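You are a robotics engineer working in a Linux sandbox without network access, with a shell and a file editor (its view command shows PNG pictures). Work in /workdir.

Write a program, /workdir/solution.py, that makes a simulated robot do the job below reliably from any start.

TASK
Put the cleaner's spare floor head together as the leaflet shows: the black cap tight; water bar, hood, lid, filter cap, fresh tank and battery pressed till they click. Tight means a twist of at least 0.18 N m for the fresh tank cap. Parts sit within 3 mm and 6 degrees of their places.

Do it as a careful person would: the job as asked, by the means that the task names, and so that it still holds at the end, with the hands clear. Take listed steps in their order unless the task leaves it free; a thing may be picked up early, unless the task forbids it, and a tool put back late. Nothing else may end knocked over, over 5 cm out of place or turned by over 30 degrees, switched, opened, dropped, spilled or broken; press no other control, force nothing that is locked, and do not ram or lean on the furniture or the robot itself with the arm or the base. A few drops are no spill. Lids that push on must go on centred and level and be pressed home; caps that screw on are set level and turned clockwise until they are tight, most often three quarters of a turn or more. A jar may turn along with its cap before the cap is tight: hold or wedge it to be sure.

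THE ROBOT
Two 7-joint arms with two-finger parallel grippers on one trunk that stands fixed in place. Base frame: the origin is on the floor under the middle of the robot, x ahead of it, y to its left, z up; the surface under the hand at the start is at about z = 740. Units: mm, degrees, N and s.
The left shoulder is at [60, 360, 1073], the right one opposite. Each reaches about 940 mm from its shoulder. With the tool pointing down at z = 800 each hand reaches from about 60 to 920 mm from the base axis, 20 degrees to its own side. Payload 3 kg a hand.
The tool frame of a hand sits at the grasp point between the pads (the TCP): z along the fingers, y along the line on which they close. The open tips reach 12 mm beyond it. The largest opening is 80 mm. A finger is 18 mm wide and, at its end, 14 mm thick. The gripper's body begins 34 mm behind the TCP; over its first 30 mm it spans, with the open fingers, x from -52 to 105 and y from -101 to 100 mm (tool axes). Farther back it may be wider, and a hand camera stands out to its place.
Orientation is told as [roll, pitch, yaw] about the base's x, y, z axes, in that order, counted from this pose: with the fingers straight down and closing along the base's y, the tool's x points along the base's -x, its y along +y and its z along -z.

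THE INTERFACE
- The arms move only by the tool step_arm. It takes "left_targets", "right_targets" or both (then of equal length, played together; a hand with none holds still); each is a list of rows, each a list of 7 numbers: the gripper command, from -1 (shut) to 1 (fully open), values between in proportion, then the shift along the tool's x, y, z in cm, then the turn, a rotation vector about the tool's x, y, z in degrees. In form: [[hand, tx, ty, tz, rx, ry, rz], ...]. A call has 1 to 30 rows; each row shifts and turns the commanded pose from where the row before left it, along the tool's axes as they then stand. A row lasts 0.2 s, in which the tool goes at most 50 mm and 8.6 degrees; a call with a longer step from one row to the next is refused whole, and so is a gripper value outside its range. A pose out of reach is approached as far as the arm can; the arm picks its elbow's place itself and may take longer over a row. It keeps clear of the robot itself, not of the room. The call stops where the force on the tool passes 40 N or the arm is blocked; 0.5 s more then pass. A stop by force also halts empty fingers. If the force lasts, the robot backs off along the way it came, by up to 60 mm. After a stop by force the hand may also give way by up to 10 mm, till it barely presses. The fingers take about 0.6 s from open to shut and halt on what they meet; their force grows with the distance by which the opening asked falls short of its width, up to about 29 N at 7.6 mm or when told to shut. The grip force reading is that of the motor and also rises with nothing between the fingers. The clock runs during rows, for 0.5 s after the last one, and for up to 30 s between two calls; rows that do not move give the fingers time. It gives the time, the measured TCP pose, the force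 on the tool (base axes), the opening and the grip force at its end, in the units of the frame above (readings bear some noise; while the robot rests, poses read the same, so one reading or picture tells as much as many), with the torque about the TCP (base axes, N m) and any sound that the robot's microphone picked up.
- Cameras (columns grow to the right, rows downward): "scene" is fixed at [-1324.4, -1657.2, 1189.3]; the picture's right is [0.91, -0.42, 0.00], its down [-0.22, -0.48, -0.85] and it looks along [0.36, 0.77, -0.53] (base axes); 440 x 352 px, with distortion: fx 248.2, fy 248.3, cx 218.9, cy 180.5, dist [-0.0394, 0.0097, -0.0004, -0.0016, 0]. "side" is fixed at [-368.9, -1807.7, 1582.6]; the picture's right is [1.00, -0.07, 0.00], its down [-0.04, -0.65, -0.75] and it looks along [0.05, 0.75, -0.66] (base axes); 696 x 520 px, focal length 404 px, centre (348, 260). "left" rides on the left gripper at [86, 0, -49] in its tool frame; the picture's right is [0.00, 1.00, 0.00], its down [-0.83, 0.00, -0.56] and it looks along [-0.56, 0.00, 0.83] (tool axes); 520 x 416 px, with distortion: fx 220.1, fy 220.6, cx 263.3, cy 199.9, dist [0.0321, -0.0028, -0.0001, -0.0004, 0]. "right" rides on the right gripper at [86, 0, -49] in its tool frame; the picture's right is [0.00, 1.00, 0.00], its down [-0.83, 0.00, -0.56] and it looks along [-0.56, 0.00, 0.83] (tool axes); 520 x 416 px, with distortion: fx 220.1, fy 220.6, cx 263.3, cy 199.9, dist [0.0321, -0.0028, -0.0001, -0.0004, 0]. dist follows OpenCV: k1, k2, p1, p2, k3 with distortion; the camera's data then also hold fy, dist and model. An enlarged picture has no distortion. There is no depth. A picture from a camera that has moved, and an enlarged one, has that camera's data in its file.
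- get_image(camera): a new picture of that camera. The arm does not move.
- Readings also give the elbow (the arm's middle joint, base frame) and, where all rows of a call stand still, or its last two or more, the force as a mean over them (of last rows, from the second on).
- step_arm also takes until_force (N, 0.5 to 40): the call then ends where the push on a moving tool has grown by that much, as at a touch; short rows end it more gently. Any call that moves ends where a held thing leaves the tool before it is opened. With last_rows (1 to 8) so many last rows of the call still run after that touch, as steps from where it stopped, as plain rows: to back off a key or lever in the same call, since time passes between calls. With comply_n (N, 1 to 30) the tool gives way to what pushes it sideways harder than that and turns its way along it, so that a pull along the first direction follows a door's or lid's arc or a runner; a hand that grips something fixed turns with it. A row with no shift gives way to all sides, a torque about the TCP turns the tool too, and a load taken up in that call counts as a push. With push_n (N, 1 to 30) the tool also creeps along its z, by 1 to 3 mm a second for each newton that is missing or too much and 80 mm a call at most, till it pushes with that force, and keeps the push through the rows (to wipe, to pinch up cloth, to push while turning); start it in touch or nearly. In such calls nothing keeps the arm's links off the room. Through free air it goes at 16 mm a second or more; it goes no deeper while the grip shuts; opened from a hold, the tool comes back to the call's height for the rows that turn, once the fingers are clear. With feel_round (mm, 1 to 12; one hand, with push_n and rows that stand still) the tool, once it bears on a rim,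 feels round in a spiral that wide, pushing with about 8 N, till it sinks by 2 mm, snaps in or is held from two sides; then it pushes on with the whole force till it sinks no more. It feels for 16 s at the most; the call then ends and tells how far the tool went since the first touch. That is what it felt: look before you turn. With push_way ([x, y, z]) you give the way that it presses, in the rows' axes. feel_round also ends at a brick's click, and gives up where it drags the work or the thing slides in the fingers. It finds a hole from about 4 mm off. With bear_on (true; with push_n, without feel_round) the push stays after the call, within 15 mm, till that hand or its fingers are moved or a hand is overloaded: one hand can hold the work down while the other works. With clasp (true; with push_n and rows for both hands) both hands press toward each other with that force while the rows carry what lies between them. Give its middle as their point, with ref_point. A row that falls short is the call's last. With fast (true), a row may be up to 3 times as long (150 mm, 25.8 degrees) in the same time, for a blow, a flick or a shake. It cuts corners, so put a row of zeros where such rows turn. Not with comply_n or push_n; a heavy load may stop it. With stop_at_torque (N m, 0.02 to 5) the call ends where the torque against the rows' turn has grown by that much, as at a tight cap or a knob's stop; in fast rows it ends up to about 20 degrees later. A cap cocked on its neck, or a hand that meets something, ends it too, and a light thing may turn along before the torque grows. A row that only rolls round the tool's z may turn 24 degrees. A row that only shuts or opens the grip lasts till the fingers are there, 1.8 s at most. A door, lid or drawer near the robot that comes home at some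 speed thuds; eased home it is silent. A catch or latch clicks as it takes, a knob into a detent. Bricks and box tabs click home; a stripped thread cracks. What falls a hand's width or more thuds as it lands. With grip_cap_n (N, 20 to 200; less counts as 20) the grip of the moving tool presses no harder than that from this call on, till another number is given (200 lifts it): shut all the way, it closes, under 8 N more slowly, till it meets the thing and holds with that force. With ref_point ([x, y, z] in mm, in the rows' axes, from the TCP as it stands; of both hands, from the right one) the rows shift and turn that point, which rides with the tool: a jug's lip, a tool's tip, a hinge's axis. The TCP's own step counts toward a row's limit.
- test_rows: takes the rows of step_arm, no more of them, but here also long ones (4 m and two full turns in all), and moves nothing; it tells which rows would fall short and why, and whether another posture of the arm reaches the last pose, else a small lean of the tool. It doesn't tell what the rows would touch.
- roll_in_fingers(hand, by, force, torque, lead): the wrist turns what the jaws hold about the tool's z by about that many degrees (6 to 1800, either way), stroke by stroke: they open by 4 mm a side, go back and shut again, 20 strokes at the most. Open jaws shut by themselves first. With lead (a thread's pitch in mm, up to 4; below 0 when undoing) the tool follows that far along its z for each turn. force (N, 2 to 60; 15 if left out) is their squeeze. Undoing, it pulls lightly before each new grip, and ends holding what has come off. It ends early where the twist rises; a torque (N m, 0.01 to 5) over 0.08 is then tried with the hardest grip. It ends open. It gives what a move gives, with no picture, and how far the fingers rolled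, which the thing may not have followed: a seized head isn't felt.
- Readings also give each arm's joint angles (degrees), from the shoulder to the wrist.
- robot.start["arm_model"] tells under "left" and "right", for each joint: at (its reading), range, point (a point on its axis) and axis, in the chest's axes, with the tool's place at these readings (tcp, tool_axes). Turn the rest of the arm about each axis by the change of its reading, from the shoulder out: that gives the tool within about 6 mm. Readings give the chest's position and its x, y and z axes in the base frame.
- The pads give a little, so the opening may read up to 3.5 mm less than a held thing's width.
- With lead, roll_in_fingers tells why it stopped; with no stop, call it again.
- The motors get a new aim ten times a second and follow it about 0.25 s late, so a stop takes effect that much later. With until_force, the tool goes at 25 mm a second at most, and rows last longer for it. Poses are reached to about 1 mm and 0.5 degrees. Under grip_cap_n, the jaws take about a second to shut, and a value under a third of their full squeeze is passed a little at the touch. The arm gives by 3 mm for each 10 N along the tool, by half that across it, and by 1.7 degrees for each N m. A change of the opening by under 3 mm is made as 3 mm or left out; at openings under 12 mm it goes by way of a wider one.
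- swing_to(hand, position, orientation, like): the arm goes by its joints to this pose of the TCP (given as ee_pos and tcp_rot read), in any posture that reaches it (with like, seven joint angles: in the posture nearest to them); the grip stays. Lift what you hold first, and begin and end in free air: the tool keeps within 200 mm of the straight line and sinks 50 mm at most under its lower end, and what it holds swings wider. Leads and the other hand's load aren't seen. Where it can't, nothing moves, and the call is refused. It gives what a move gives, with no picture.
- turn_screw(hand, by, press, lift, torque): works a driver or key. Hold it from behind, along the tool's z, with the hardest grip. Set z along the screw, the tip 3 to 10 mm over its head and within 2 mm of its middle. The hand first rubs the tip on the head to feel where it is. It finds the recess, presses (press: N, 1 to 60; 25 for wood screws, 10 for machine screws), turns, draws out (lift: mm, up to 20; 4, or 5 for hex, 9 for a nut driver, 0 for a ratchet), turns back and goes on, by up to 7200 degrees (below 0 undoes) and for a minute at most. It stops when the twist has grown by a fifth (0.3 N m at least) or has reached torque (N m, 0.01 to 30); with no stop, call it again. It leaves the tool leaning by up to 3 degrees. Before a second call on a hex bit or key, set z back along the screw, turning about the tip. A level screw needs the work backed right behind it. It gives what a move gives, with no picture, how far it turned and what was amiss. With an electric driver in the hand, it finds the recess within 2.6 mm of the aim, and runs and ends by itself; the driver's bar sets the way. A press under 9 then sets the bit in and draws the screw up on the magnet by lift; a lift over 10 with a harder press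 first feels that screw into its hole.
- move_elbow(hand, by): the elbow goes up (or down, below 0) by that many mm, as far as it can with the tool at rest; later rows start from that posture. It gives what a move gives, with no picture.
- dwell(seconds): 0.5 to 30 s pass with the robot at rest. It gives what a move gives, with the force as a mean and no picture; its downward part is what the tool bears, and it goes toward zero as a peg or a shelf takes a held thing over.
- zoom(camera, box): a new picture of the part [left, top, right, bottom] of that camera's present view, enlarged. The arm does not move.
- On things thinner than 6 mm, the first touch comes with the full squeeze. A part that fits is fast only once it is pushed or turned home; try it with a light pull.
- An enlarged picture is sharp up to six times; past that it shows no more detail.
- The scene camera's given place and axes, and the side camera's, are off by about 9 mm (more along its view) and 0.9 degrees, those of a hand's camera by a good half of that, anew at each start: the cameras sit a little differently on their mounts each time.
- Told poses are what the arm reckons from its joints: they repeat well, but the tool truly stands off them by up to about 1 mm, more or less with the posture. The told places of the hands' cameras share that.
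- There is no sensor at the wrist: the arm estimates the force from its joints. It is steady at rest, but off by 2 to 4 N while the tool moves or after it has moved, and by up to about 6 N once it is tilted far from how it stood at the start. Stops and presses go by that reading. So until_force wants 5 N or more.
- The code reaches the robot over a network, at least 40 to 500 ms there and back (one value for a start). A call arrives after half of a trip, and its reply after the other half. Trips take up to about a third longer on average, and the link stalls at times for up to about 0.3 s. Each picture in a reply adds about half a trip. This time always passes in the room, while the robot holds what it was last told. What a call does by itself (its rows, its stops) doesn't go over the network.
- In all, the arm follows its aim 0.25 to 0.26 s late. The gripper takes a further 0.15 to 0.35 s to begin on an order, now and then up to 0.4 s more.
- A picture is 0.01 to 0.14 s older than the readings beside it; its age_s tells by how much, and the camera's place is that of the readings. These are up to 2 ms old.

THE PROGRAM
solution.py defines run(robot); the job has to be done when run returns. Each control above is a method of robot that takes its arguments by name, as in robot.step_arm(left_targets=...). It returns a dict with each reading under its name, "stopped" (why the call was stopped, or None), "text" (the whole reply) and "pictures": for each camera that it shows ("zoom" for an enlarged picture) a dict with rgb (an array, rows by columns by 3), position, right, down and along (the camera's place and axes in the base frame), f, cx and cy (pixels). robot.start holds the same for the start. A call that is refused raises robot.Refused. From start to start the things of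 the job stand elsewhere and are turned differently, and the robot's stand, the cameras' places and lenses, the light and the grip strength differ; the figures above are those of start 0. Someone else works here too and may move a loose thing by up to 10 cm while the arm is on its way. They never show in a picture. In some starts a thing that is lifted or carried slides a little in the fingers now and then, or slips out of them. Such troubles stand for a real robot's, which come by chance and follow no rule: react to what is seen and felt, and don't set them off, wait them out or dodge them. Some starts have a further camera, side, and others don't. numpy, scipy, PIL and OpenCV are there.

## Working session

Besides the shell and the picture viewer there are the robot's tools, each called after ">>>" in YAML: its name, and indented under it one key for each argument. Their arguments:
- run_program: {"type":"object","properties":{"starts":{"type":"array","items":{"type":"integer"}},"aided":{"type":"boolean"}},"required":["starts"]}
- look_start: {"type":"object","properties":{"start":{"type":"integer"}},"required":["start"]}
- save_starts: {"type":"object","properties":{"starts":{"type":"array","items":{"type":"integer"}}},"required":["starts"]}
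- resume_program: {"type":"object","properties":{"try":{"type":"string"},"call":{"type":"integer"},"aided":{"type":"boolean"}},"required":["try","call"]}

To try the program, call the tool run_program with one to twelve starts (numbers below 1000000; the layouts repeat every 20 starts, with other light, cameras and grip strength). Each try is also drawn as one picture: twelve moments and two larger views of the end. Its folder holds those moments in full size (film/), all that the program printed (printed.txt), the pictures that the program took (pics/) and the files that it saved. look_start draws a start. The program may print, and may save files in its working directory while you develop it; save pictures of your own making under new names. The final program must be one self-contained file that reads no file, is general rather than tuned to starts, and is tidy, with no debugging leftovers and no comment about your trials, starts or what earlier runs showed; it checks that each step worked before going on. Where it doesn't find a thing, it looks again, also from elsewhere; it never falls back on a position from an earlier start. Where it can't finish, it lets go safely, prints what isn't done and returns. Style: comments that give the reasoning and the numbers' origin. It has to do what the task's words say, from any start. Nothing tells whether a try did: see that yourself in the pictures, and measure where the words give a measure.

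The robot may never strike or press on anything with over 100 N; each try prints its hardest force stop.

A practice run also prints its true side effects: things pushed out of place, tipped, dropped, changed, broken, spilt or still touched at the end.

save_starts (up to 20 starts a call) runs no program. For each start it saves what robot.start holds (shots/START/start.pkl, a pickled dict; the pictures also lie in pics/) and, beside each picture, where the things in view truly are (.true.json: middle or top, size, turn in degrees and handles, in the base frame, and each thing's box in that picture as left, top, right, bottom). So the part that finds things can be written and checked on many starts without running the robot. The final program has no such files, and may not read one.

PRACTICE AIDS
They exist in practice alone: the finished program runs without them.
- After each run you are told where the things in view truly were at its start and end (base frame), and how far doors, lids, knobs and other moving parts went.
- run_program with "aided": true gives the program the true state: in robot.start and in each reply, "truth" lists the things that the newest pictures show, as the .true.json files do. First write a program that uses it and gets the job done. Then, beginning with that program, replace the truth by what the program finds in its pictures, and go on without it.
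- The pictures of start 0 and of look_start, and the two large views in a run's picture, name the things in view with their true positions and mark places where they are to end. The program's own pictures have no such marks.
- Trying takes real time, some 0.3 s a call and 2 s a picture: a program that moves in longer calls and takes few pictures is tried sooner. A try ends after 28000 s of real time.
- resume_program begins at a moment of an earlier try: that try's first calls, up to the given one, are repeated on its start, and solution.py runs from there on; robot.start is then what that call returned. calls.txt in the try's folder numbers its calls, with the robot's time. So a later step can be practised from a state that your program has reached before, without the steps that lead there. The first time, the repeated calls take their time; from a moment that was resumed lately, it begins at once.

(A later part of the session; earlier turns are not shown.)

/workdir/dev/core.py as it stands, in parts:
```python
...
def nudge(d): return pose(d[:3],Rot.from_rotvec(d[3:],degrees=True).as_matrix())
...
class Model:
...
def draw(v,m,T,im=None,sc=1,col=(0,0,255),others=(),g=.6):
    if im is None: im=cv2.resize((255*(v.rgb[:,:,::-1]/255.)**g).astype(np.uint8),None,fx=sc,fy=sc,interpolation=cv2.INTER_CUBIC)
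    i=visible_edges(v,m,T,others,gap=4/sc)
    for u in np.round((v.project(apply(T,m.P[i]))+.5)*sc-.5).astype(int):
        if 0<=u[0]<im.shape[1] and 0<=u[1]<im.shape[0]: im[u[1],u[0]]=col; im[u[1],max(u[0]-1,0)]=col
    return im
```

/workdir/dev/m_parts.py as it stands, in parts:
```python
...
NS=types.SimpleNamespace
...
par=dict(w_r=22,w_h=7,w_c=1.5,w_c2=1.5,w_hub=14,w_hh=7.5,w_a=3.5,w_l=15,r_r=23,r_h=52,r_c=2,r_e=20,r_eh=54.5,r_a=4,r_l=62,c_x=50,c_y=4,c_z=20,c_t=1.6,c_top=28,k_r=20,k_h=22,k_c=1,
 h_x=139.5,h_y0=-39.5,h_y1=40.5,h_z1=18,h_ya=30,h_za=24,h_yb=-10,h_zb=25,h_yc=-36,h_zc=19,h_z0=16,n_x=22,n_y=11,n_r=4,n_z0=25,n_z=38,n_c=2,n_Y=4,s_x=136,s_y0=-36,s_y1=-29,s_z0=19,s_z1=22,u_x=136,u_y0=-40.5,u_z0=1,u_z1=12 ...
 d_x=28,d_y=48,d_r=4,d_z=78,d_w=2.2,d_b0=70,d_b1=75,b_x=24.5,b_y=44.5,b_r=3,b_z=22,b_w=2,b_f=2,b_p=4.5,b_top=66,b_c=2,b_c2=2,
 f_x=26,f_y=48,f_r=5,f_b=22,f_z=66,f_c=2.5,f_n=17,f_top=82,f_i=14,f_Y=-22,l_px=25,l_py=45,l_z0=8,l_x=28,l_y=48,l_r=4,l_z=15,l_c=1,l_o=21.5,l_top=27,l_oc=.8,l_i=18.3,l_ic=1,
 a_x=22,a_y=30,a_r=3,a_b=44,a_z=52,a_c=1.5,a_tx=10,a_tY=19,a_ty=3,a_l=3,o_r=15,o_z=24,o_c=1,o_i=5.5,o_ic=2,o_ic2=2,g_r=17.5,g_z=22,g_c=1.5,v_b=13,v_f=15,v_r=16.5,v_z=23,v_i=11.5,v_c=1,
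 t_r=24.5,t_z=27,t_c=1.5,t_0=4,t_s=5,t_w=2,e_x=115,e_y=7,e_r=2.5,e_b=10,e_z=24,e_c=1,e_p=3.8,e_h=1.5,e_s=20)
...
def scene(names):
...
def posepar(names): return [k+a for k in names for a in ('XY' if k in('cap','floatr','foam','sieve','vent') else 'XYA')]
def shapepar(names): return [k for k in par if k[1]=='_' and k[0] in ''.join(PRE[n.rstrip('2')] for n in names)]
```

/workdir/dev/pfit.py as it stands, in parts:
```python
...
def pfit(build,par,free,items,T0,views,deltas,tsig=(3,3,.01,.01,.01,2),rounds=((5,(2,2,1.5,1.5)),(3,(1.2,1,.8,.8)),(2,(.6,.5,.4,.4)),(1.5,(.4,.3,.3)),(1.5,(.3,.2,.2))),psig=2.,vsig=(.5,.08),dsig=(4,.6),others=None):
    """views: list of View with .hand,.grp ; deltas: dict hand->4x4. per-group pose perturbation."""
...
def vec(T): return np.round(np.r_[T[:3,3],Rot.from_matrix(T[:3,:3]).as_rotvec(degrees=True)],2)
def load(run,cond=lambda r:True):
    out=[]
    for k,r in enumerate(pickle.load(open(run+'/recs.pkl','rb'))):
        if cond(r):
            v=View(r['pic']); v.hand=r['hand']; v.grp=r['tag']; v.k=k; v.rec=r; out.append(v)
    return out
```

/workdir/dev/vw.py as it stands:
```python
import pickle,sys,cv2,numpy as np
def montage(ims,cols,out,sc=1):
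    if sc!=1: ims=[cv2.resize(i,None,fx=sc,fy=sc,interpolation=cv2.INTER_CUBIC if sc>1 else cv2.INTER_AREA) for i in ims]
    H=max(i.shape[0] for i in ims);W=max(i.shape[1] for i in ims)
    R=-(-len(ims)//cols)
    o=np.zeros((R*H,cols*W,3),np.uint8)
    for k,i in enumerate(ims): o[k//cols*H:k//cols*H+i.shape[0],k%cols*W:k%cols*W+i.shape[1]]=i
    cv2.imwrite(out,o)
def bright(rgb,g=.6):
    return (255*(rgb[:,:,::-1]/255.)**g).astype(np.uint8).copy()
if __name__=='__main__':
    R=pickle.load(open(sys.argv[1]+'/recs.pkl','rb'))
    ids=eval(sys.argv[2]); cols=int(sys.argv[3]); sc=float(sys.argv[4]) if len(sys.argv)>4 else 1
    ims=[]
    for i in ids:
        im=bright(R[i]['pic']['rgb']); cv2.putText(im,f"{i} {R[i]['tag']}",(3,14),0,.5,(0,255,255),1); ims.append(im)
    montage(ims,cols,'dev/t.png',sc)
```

View /workdir/dev/t.png

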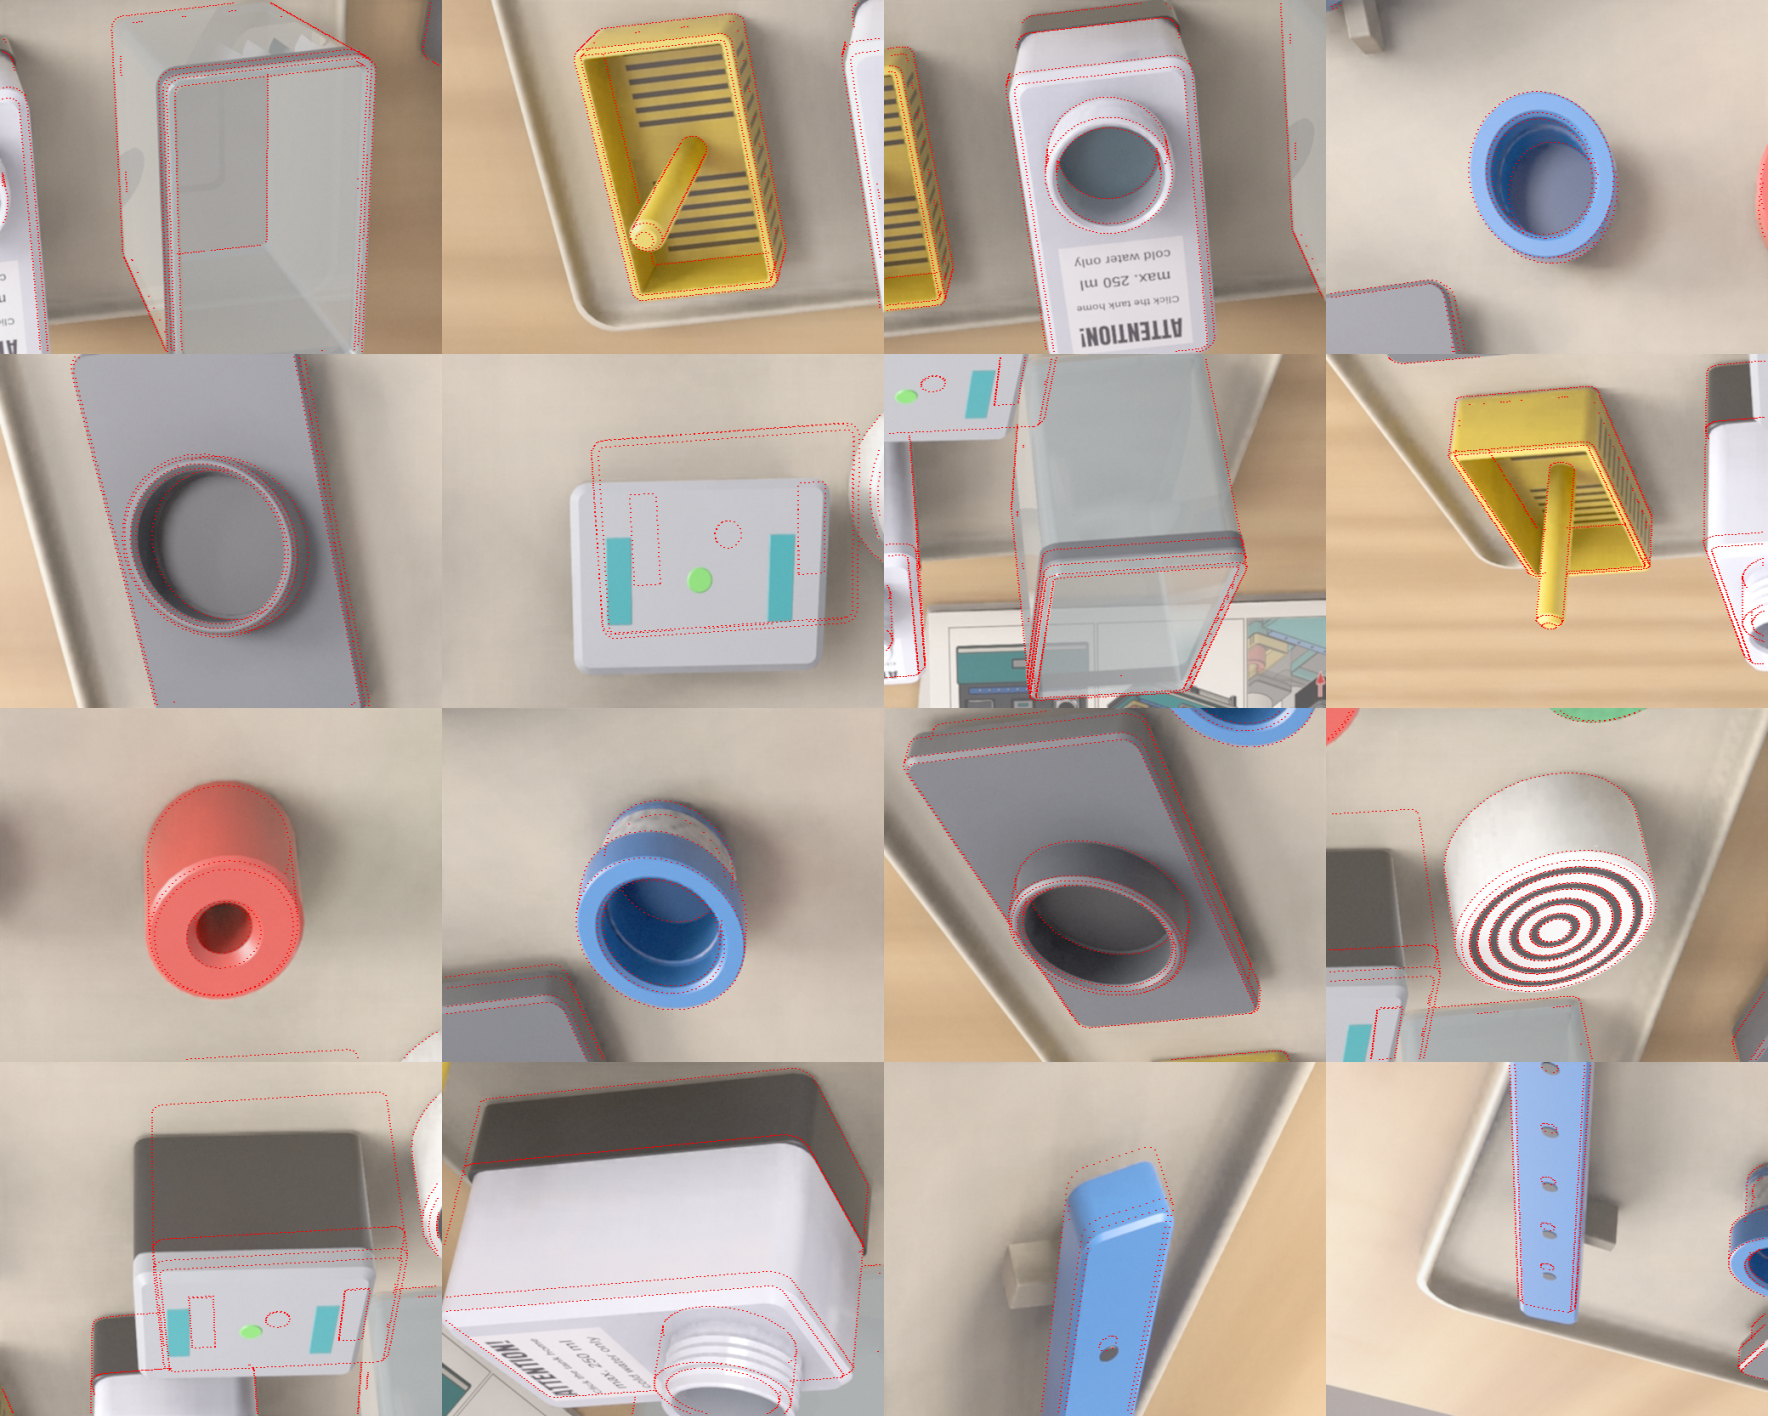

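```bash
cd /workdir; cat > dev/t.py <<'E'
from m_parts import *
views=load('runs/006_start18',lambda r:r['tag'][0]=='R')
p,D=pickle.load(open('dev/p_right.pkl','rb')); par.update(p)
par.update(batteryX=566,batteryY=-199,batteryA=0,f_z=70,f_top=86,f_b=24,barZ=744,barB=0,barC=-1.5,freshX=665)
names=['chassis','floatr','foam','sieve','vent','basket','lid','dirty','fresh','battery','bar']
kw=dict(tsig=[.01]*3+[1e-5]*3)
p,T,gp=pfit(scene(names),par,posepar(names)+['barZ','barB','barC','a_z','a_b','f_z','f_top','f_Y'],None,np.eye(4),views,D,rounds=((5,(2,2,1.5,1.5)),(3,(1.2,1,.8,.8)),(2,(.6,.5,.4,.4))),psig=2,**kw)
fixed='d_x d_y d_z b_top l_top l_x l_y o_z g_z v_z t_z e_x e_z'.split()
p,T,gp=pfit(scene(names),p,posepar(names)+['barZ','barB','barC']+[k for k in shapepar(names) if k not in fixed],None,np.eye(4),views,D,rounds=((2,(.6,.5,.4,.4)),(2,(.5,.4,.3)),(1.5,(.3,.2,.2)),(1.5,(.2,.2,.2))),psig=1,**kw)
par.update(p)
pickle.dump((par,D),open('dev/p_right2.pkl','wb'))
for g in gp: print(g,vec(gp[g]))
m=Model(scene(names)(NS(**par)))
montage([draw(v,m,T) for v in views if v.k in(71,83,99,77,74,72,90,138)],4,'dev/t.png',.85)

views=load('runs/006_start18',lambda r:r['tag'][0]=='L')+load('runs/005_start18',lambda r:r['tag'][0]=='c' and not r['zoom'])
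D={'left':nudge(np.array([.4,-2.5,0,.21,.2,-.41]))}
names=['chassis','wheel','wheel2','roller','roller2','comb','comb2','cap','hood']
p,T,gp=pfit(scene(names),par,posepar(names)+['k_h','k_r'],None,np.eye(4),views,D,rounds=((6,(3,2,2,1.5,1.5)),(3,(1.2,1,.8,.8)),(2,(.6,.5,.4,.4))),psig=2,**kw)
fixed='w_r w_l r_l c_x c_top h_x n_z hoodY'.split()
p,T,gp=pfit(scene(names),p,[k for k in posepar(names)+shapepar(names) if k not in fixed],None,np.eye(4),views,D,rounds=((4,(1.5,1,.8)),(2,(.6,.5,.4,.4)),(2,(.5,.4,.3)),(1.5,(.3,.2,.2)),(1.5,(.2,.2,.2))),psig=1.5,**kw)
par.update(p)
pickle.dump((par,D),open('dev/p_left2.pkl','wb'))
m=Model(scene(names)(NS(**par)))
montage([draw(v,m,T) for v in views if v.k in(9,17,2,11,7,12,20,21,29,30,38,46) and v.grp[0]=='L'],4,'dev/t2.png',.85)
E
time python3 dev/t.py
```

```text
round 5 119107 0.776
round 3 119409 0.721
round 2 120561 0.605
chassisX=534.4(?0.5), chassisY=88.1, chassisA=-90.4, floatrX=480.6, floatrY=-201.2, foamX=473.4, foamY=-135.2, sieveX=477.4, sieveY=-266.1, ventX=545.5, ventY=-129.5, basketX=675.8, basketY=-301.9(?0.3), basketA=-83.9, lidX=547.2, lidY=-315.0, lidA=-83.9, dirtyX=653.8, dirtyY=-123.9, dirtyA=-83.9, freshX=664.0, freshY=-213.8, freshA=-84.1, batteryX=565.0, batteryY=-198.1, batteryA=0.3, barX=401.1, barY=-222.5(?0.3), barA=-70.7, barZ=743.0, barB=-0.1, barC=-1.6, a_z=47.9, a_b=46.1, f_z=70.0, f_top=87.5, f_Y=-23.5
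pose [ 0.  0. -0.  0.  0.  0.]
{'right': array([-0.87, -0.49, -4.71,  0.16, -0.26,  0.83])}
round 2 120801 0.687
round 2 122606 0.665
round 1.5 122972 0.625
round 1.5 122889 0.629
chassisX=533.8(?0.4), chassisY=88.5, chassisA=-90.3, floatrX=480.4, floatrY=-201.0, foamX=473.3, foamY=-135.3, sieveX=477.4, sieveY=-265.8, ventX=545.2, ventY=-129.5, basketX=674.8, basketY=-300.9, basketA=-83.8, lidX=547.3, lidY=-314.7, lidA=-83.8, dirtyX=653.5, dirtyY=-123.7, dirtyA=-83.8, freshX=663.3, freshY=-213.4, freshA=-83.8, batteryX=564.8, batteryY=-197.9, batteryA=0.4, barX=401.7, barY=-222.1, barA=-70.6, barZ=742.8, barB=1.6, barC=-1.5, d_r=4.4, d_w=1.8, d_b0=67.6, d_b1=73.9, b_x=24.3, b_y=44.2, b_r=4.1, b_z=23.5, b_w=3.0, b_f=3.8, b_p=4.9, b_c=2.3, b_c2=1.9, f_x=25.7, f_y=47.7, f_r=7.1, f_b=23.7, f_z=70.0, f_c=3.1, f_n=16.8, f_top=87.2, f_i=14.1, f_Y=-23.0, l_px=25.8, l_py=43.7, l_z0=6.0, l_r=4.9, l_z=14.7, l_c=0.9, l_o=20.9, l_oc=1.7, l_i=17.9, l_ic=1.3, a_x=22.1, a_y=30.2, a_r=4.5, a_b=46.1, a_z=47.9, a_c=1.9, a_tx=9.9, a_tY=19.0, a_ty=2.8, a_l=2.8, o_r=15.9, o_c=1.0, o_i=5.6, o_ic=2.1, o_ic2=2.0, g_r=17.3, g_c=1.2, v_b=13.4, v_f=14.9, v_r=16.4, v_i=11.8, v_c=1.1, t_r=24.7, t_c=1.0, t_0=4.2, t_s=5.0, t_w=1.6, e_y=7.1, e_r=2.9, e_b=10.7, e_c=0.7, e_p=3.7, e_h=1.4, e_s=20.0
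pose [-0.  0.  0. -0. -0.  0.]
{'right': array([-1.24, -0.68, -4.2 ,  0.18, -0.17,  0.8 ])}
R-135_45 [ 0.22  0.03  0.17  0.02 -0.06 -0.05]
R-45_60 [-0.02  0.69 -0.24  0.04  0.05  0.01]
R-90_50 [ 0.33 -0.02 -0.06  0.07 -0.01 -0.06]
R0_0 [-0.3   0.04  0.18 -0.01  0.04 -0.  ]
R0_45 [-0.11  0.08 -0.06  0.01  0.04  0.05]
R135_45 [ 0.   -0.43 -0.14 -0.09 -0.02 -0.02]
R90_50 [-0.13 -0.39  0.16 -0.05 -0.03  0.06]
round 6 127030 0.722
round 3 128577 0.617
round 2 128595 0.471
chassisX=534.0, chassisY=86.7, chassisA=-90.0, wheelX=682.5, wheelY=417.4, wheelA=-90.9, wheel2X=681.3, wheel2Y=362.9, wheel2A=-90.9, rollerX=438.0, rollerY=353.9, rollerA=-91.1, roller2X=515.2, roller2Y=352.5, roller2A=-91.2, combX=576.4, combY=352.3, combA=-91.2, comb2X=618.7, comb2Y=351.3, comb2A=-91.2, capX=681.1, capY=304.7, hoodX=562.3, hoodY=494.1, hoodA=-1.2, k_h=26.8, k_r=21.1
pose [ 0. -0. -0. -0.  0. -0.]
{'left': array([-0.26, -2.37, -2.06, -0.15,  0.32, -0.46])}
round 4 127534 0.629
round 2 126313 0.571
round 2 124463 0.529
round 1.5 124513 0.492
round 1.5 124373 0.501
chassisX=534.1, chassisY=86.5, chassisA=-90.0, wheelX=682.5, wheelY=416.7, wheelA=-91.2, wheel2X=681.4, wheel2Y=362.4, wheel2A=-91.4, rollerX=438.1, rollerY=353.5, rollerA=-91.1, roller2X=515.3, roller2Y=352.1, roller2A=-91.2, combX=576.4, combY=353.0, combA=-91.2, comb2X=618.7, comb2Y=351.4, comb2A=-91.2, capX=680.9, capY=304.5, hoodX=562.3, hoodA=-1.2, w_h=6.9, w_c=2.6(?1.2), w_c2=-0.1, w_hub=15.0, w_hh=8.2, w_a=4.0, r_r=23.1, r_h=51.9, r_c=2.1, r_e=21.1, r_eh=53.2, r_a=4.9, c_y=4.1, c_z=21.4, c_t=1.7, k_r=21.1, k_h=26.0, k_c=-0.1, h_y0=-41.2, h_y1=39.2, h_z1=15.5, h_ya=34.9, h_za=20.2, h_yb=-10.0(?0.7), h_zb=22.3, h_yc=-36.4, h_zc=16.8, h_z0=19.9, n_x=21.9, n_y=10.2, n_r=4.1, n_z0=23.7, n_c=0.1, n_Y=1.8, s_x=136.7, s_y0=-37.0,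 s_y1=-27.5, s_z0=19.9, s_z1=19.9, u_x=136.7, u_y0=-41.5, u_z0=0.4, u_z1=14.3
pose [ 0. -0. -0. -0.  0. -0.]
{'left': array([-0.26, -1.07, -1.63,  0.13,  0.31, -0.44])}
real	1m9.164s
user	1m59.792s
sys	0m5.916s
```

View /workdir/dev/t.png

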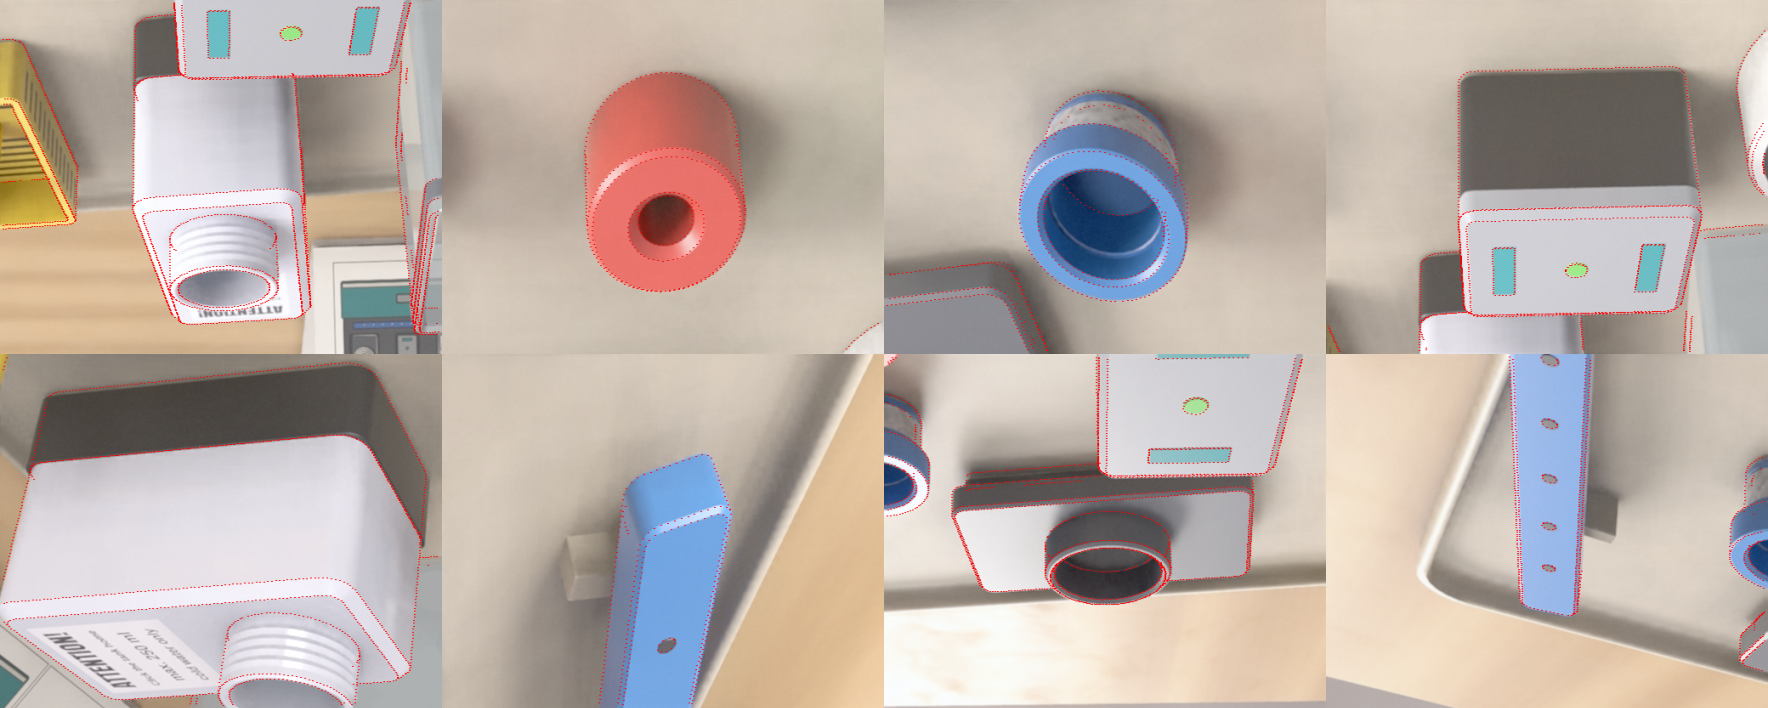

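View /workdir/dev/t2.png

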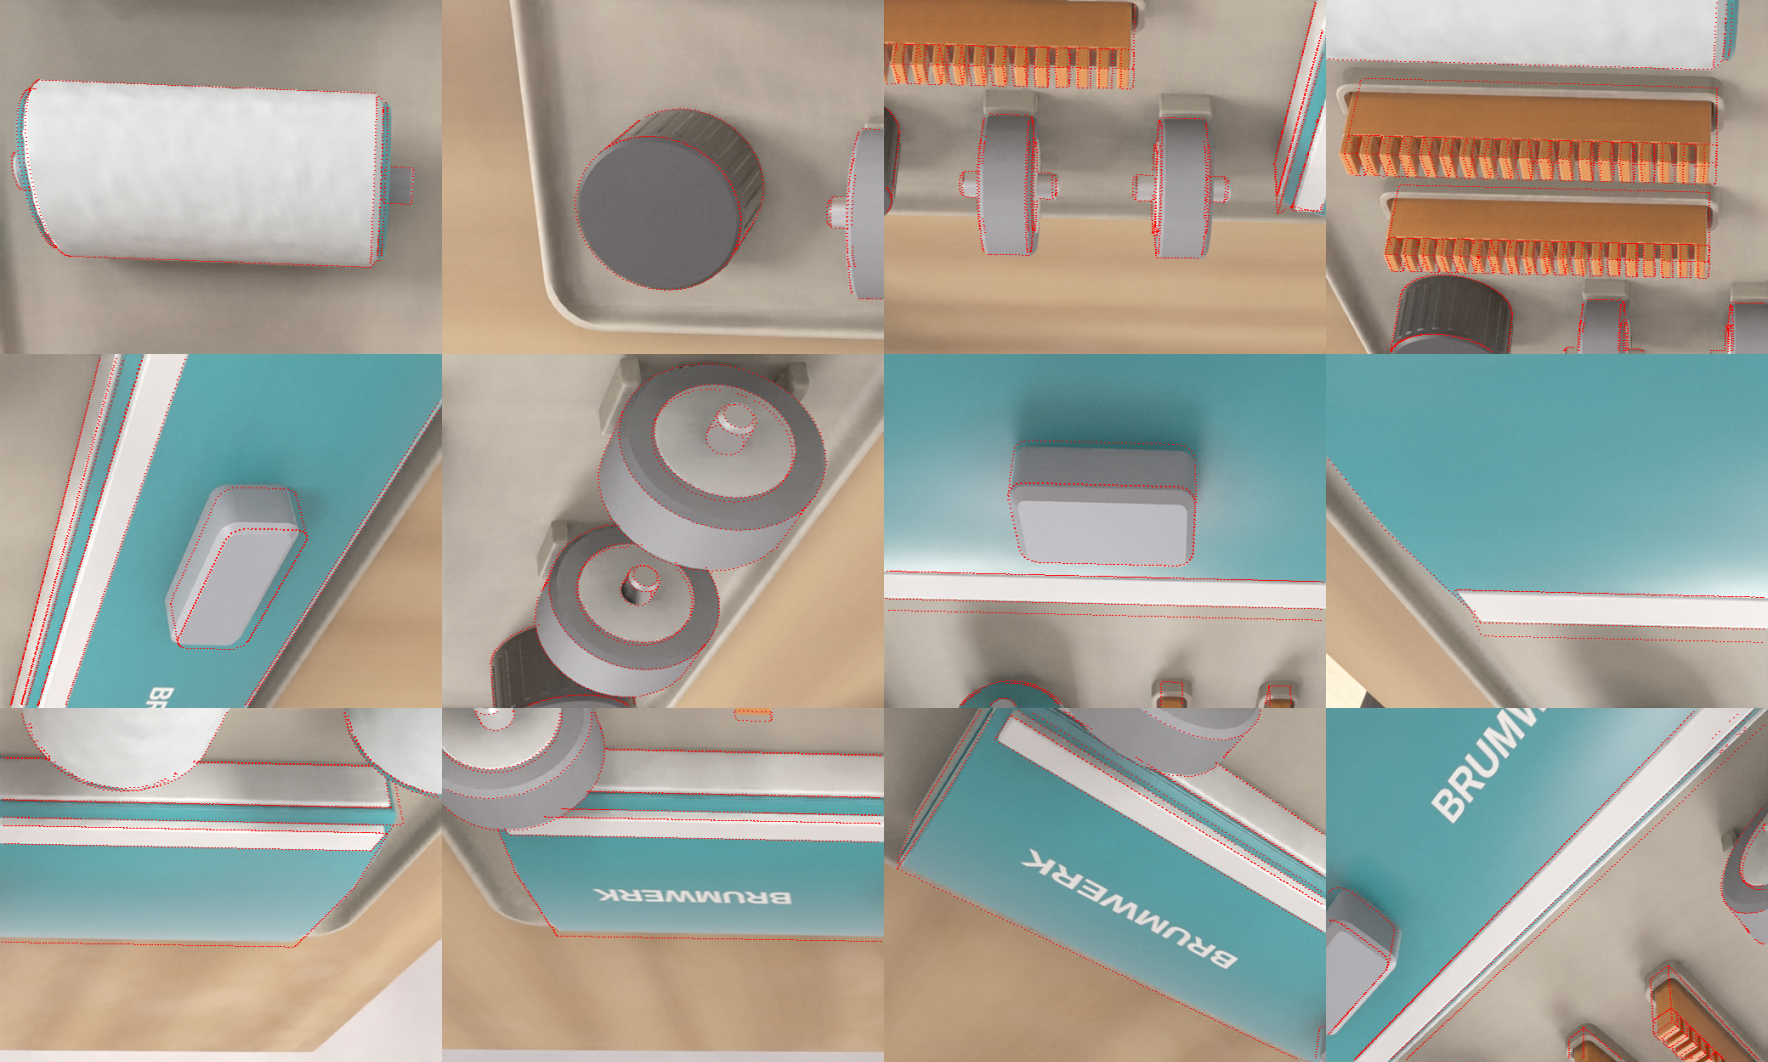

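```bash
cd /workdir; python3 dev/vw.py runs/005_start18 "[78,79,81,85,87]" 3 1.2
```

```text
(no output)
```

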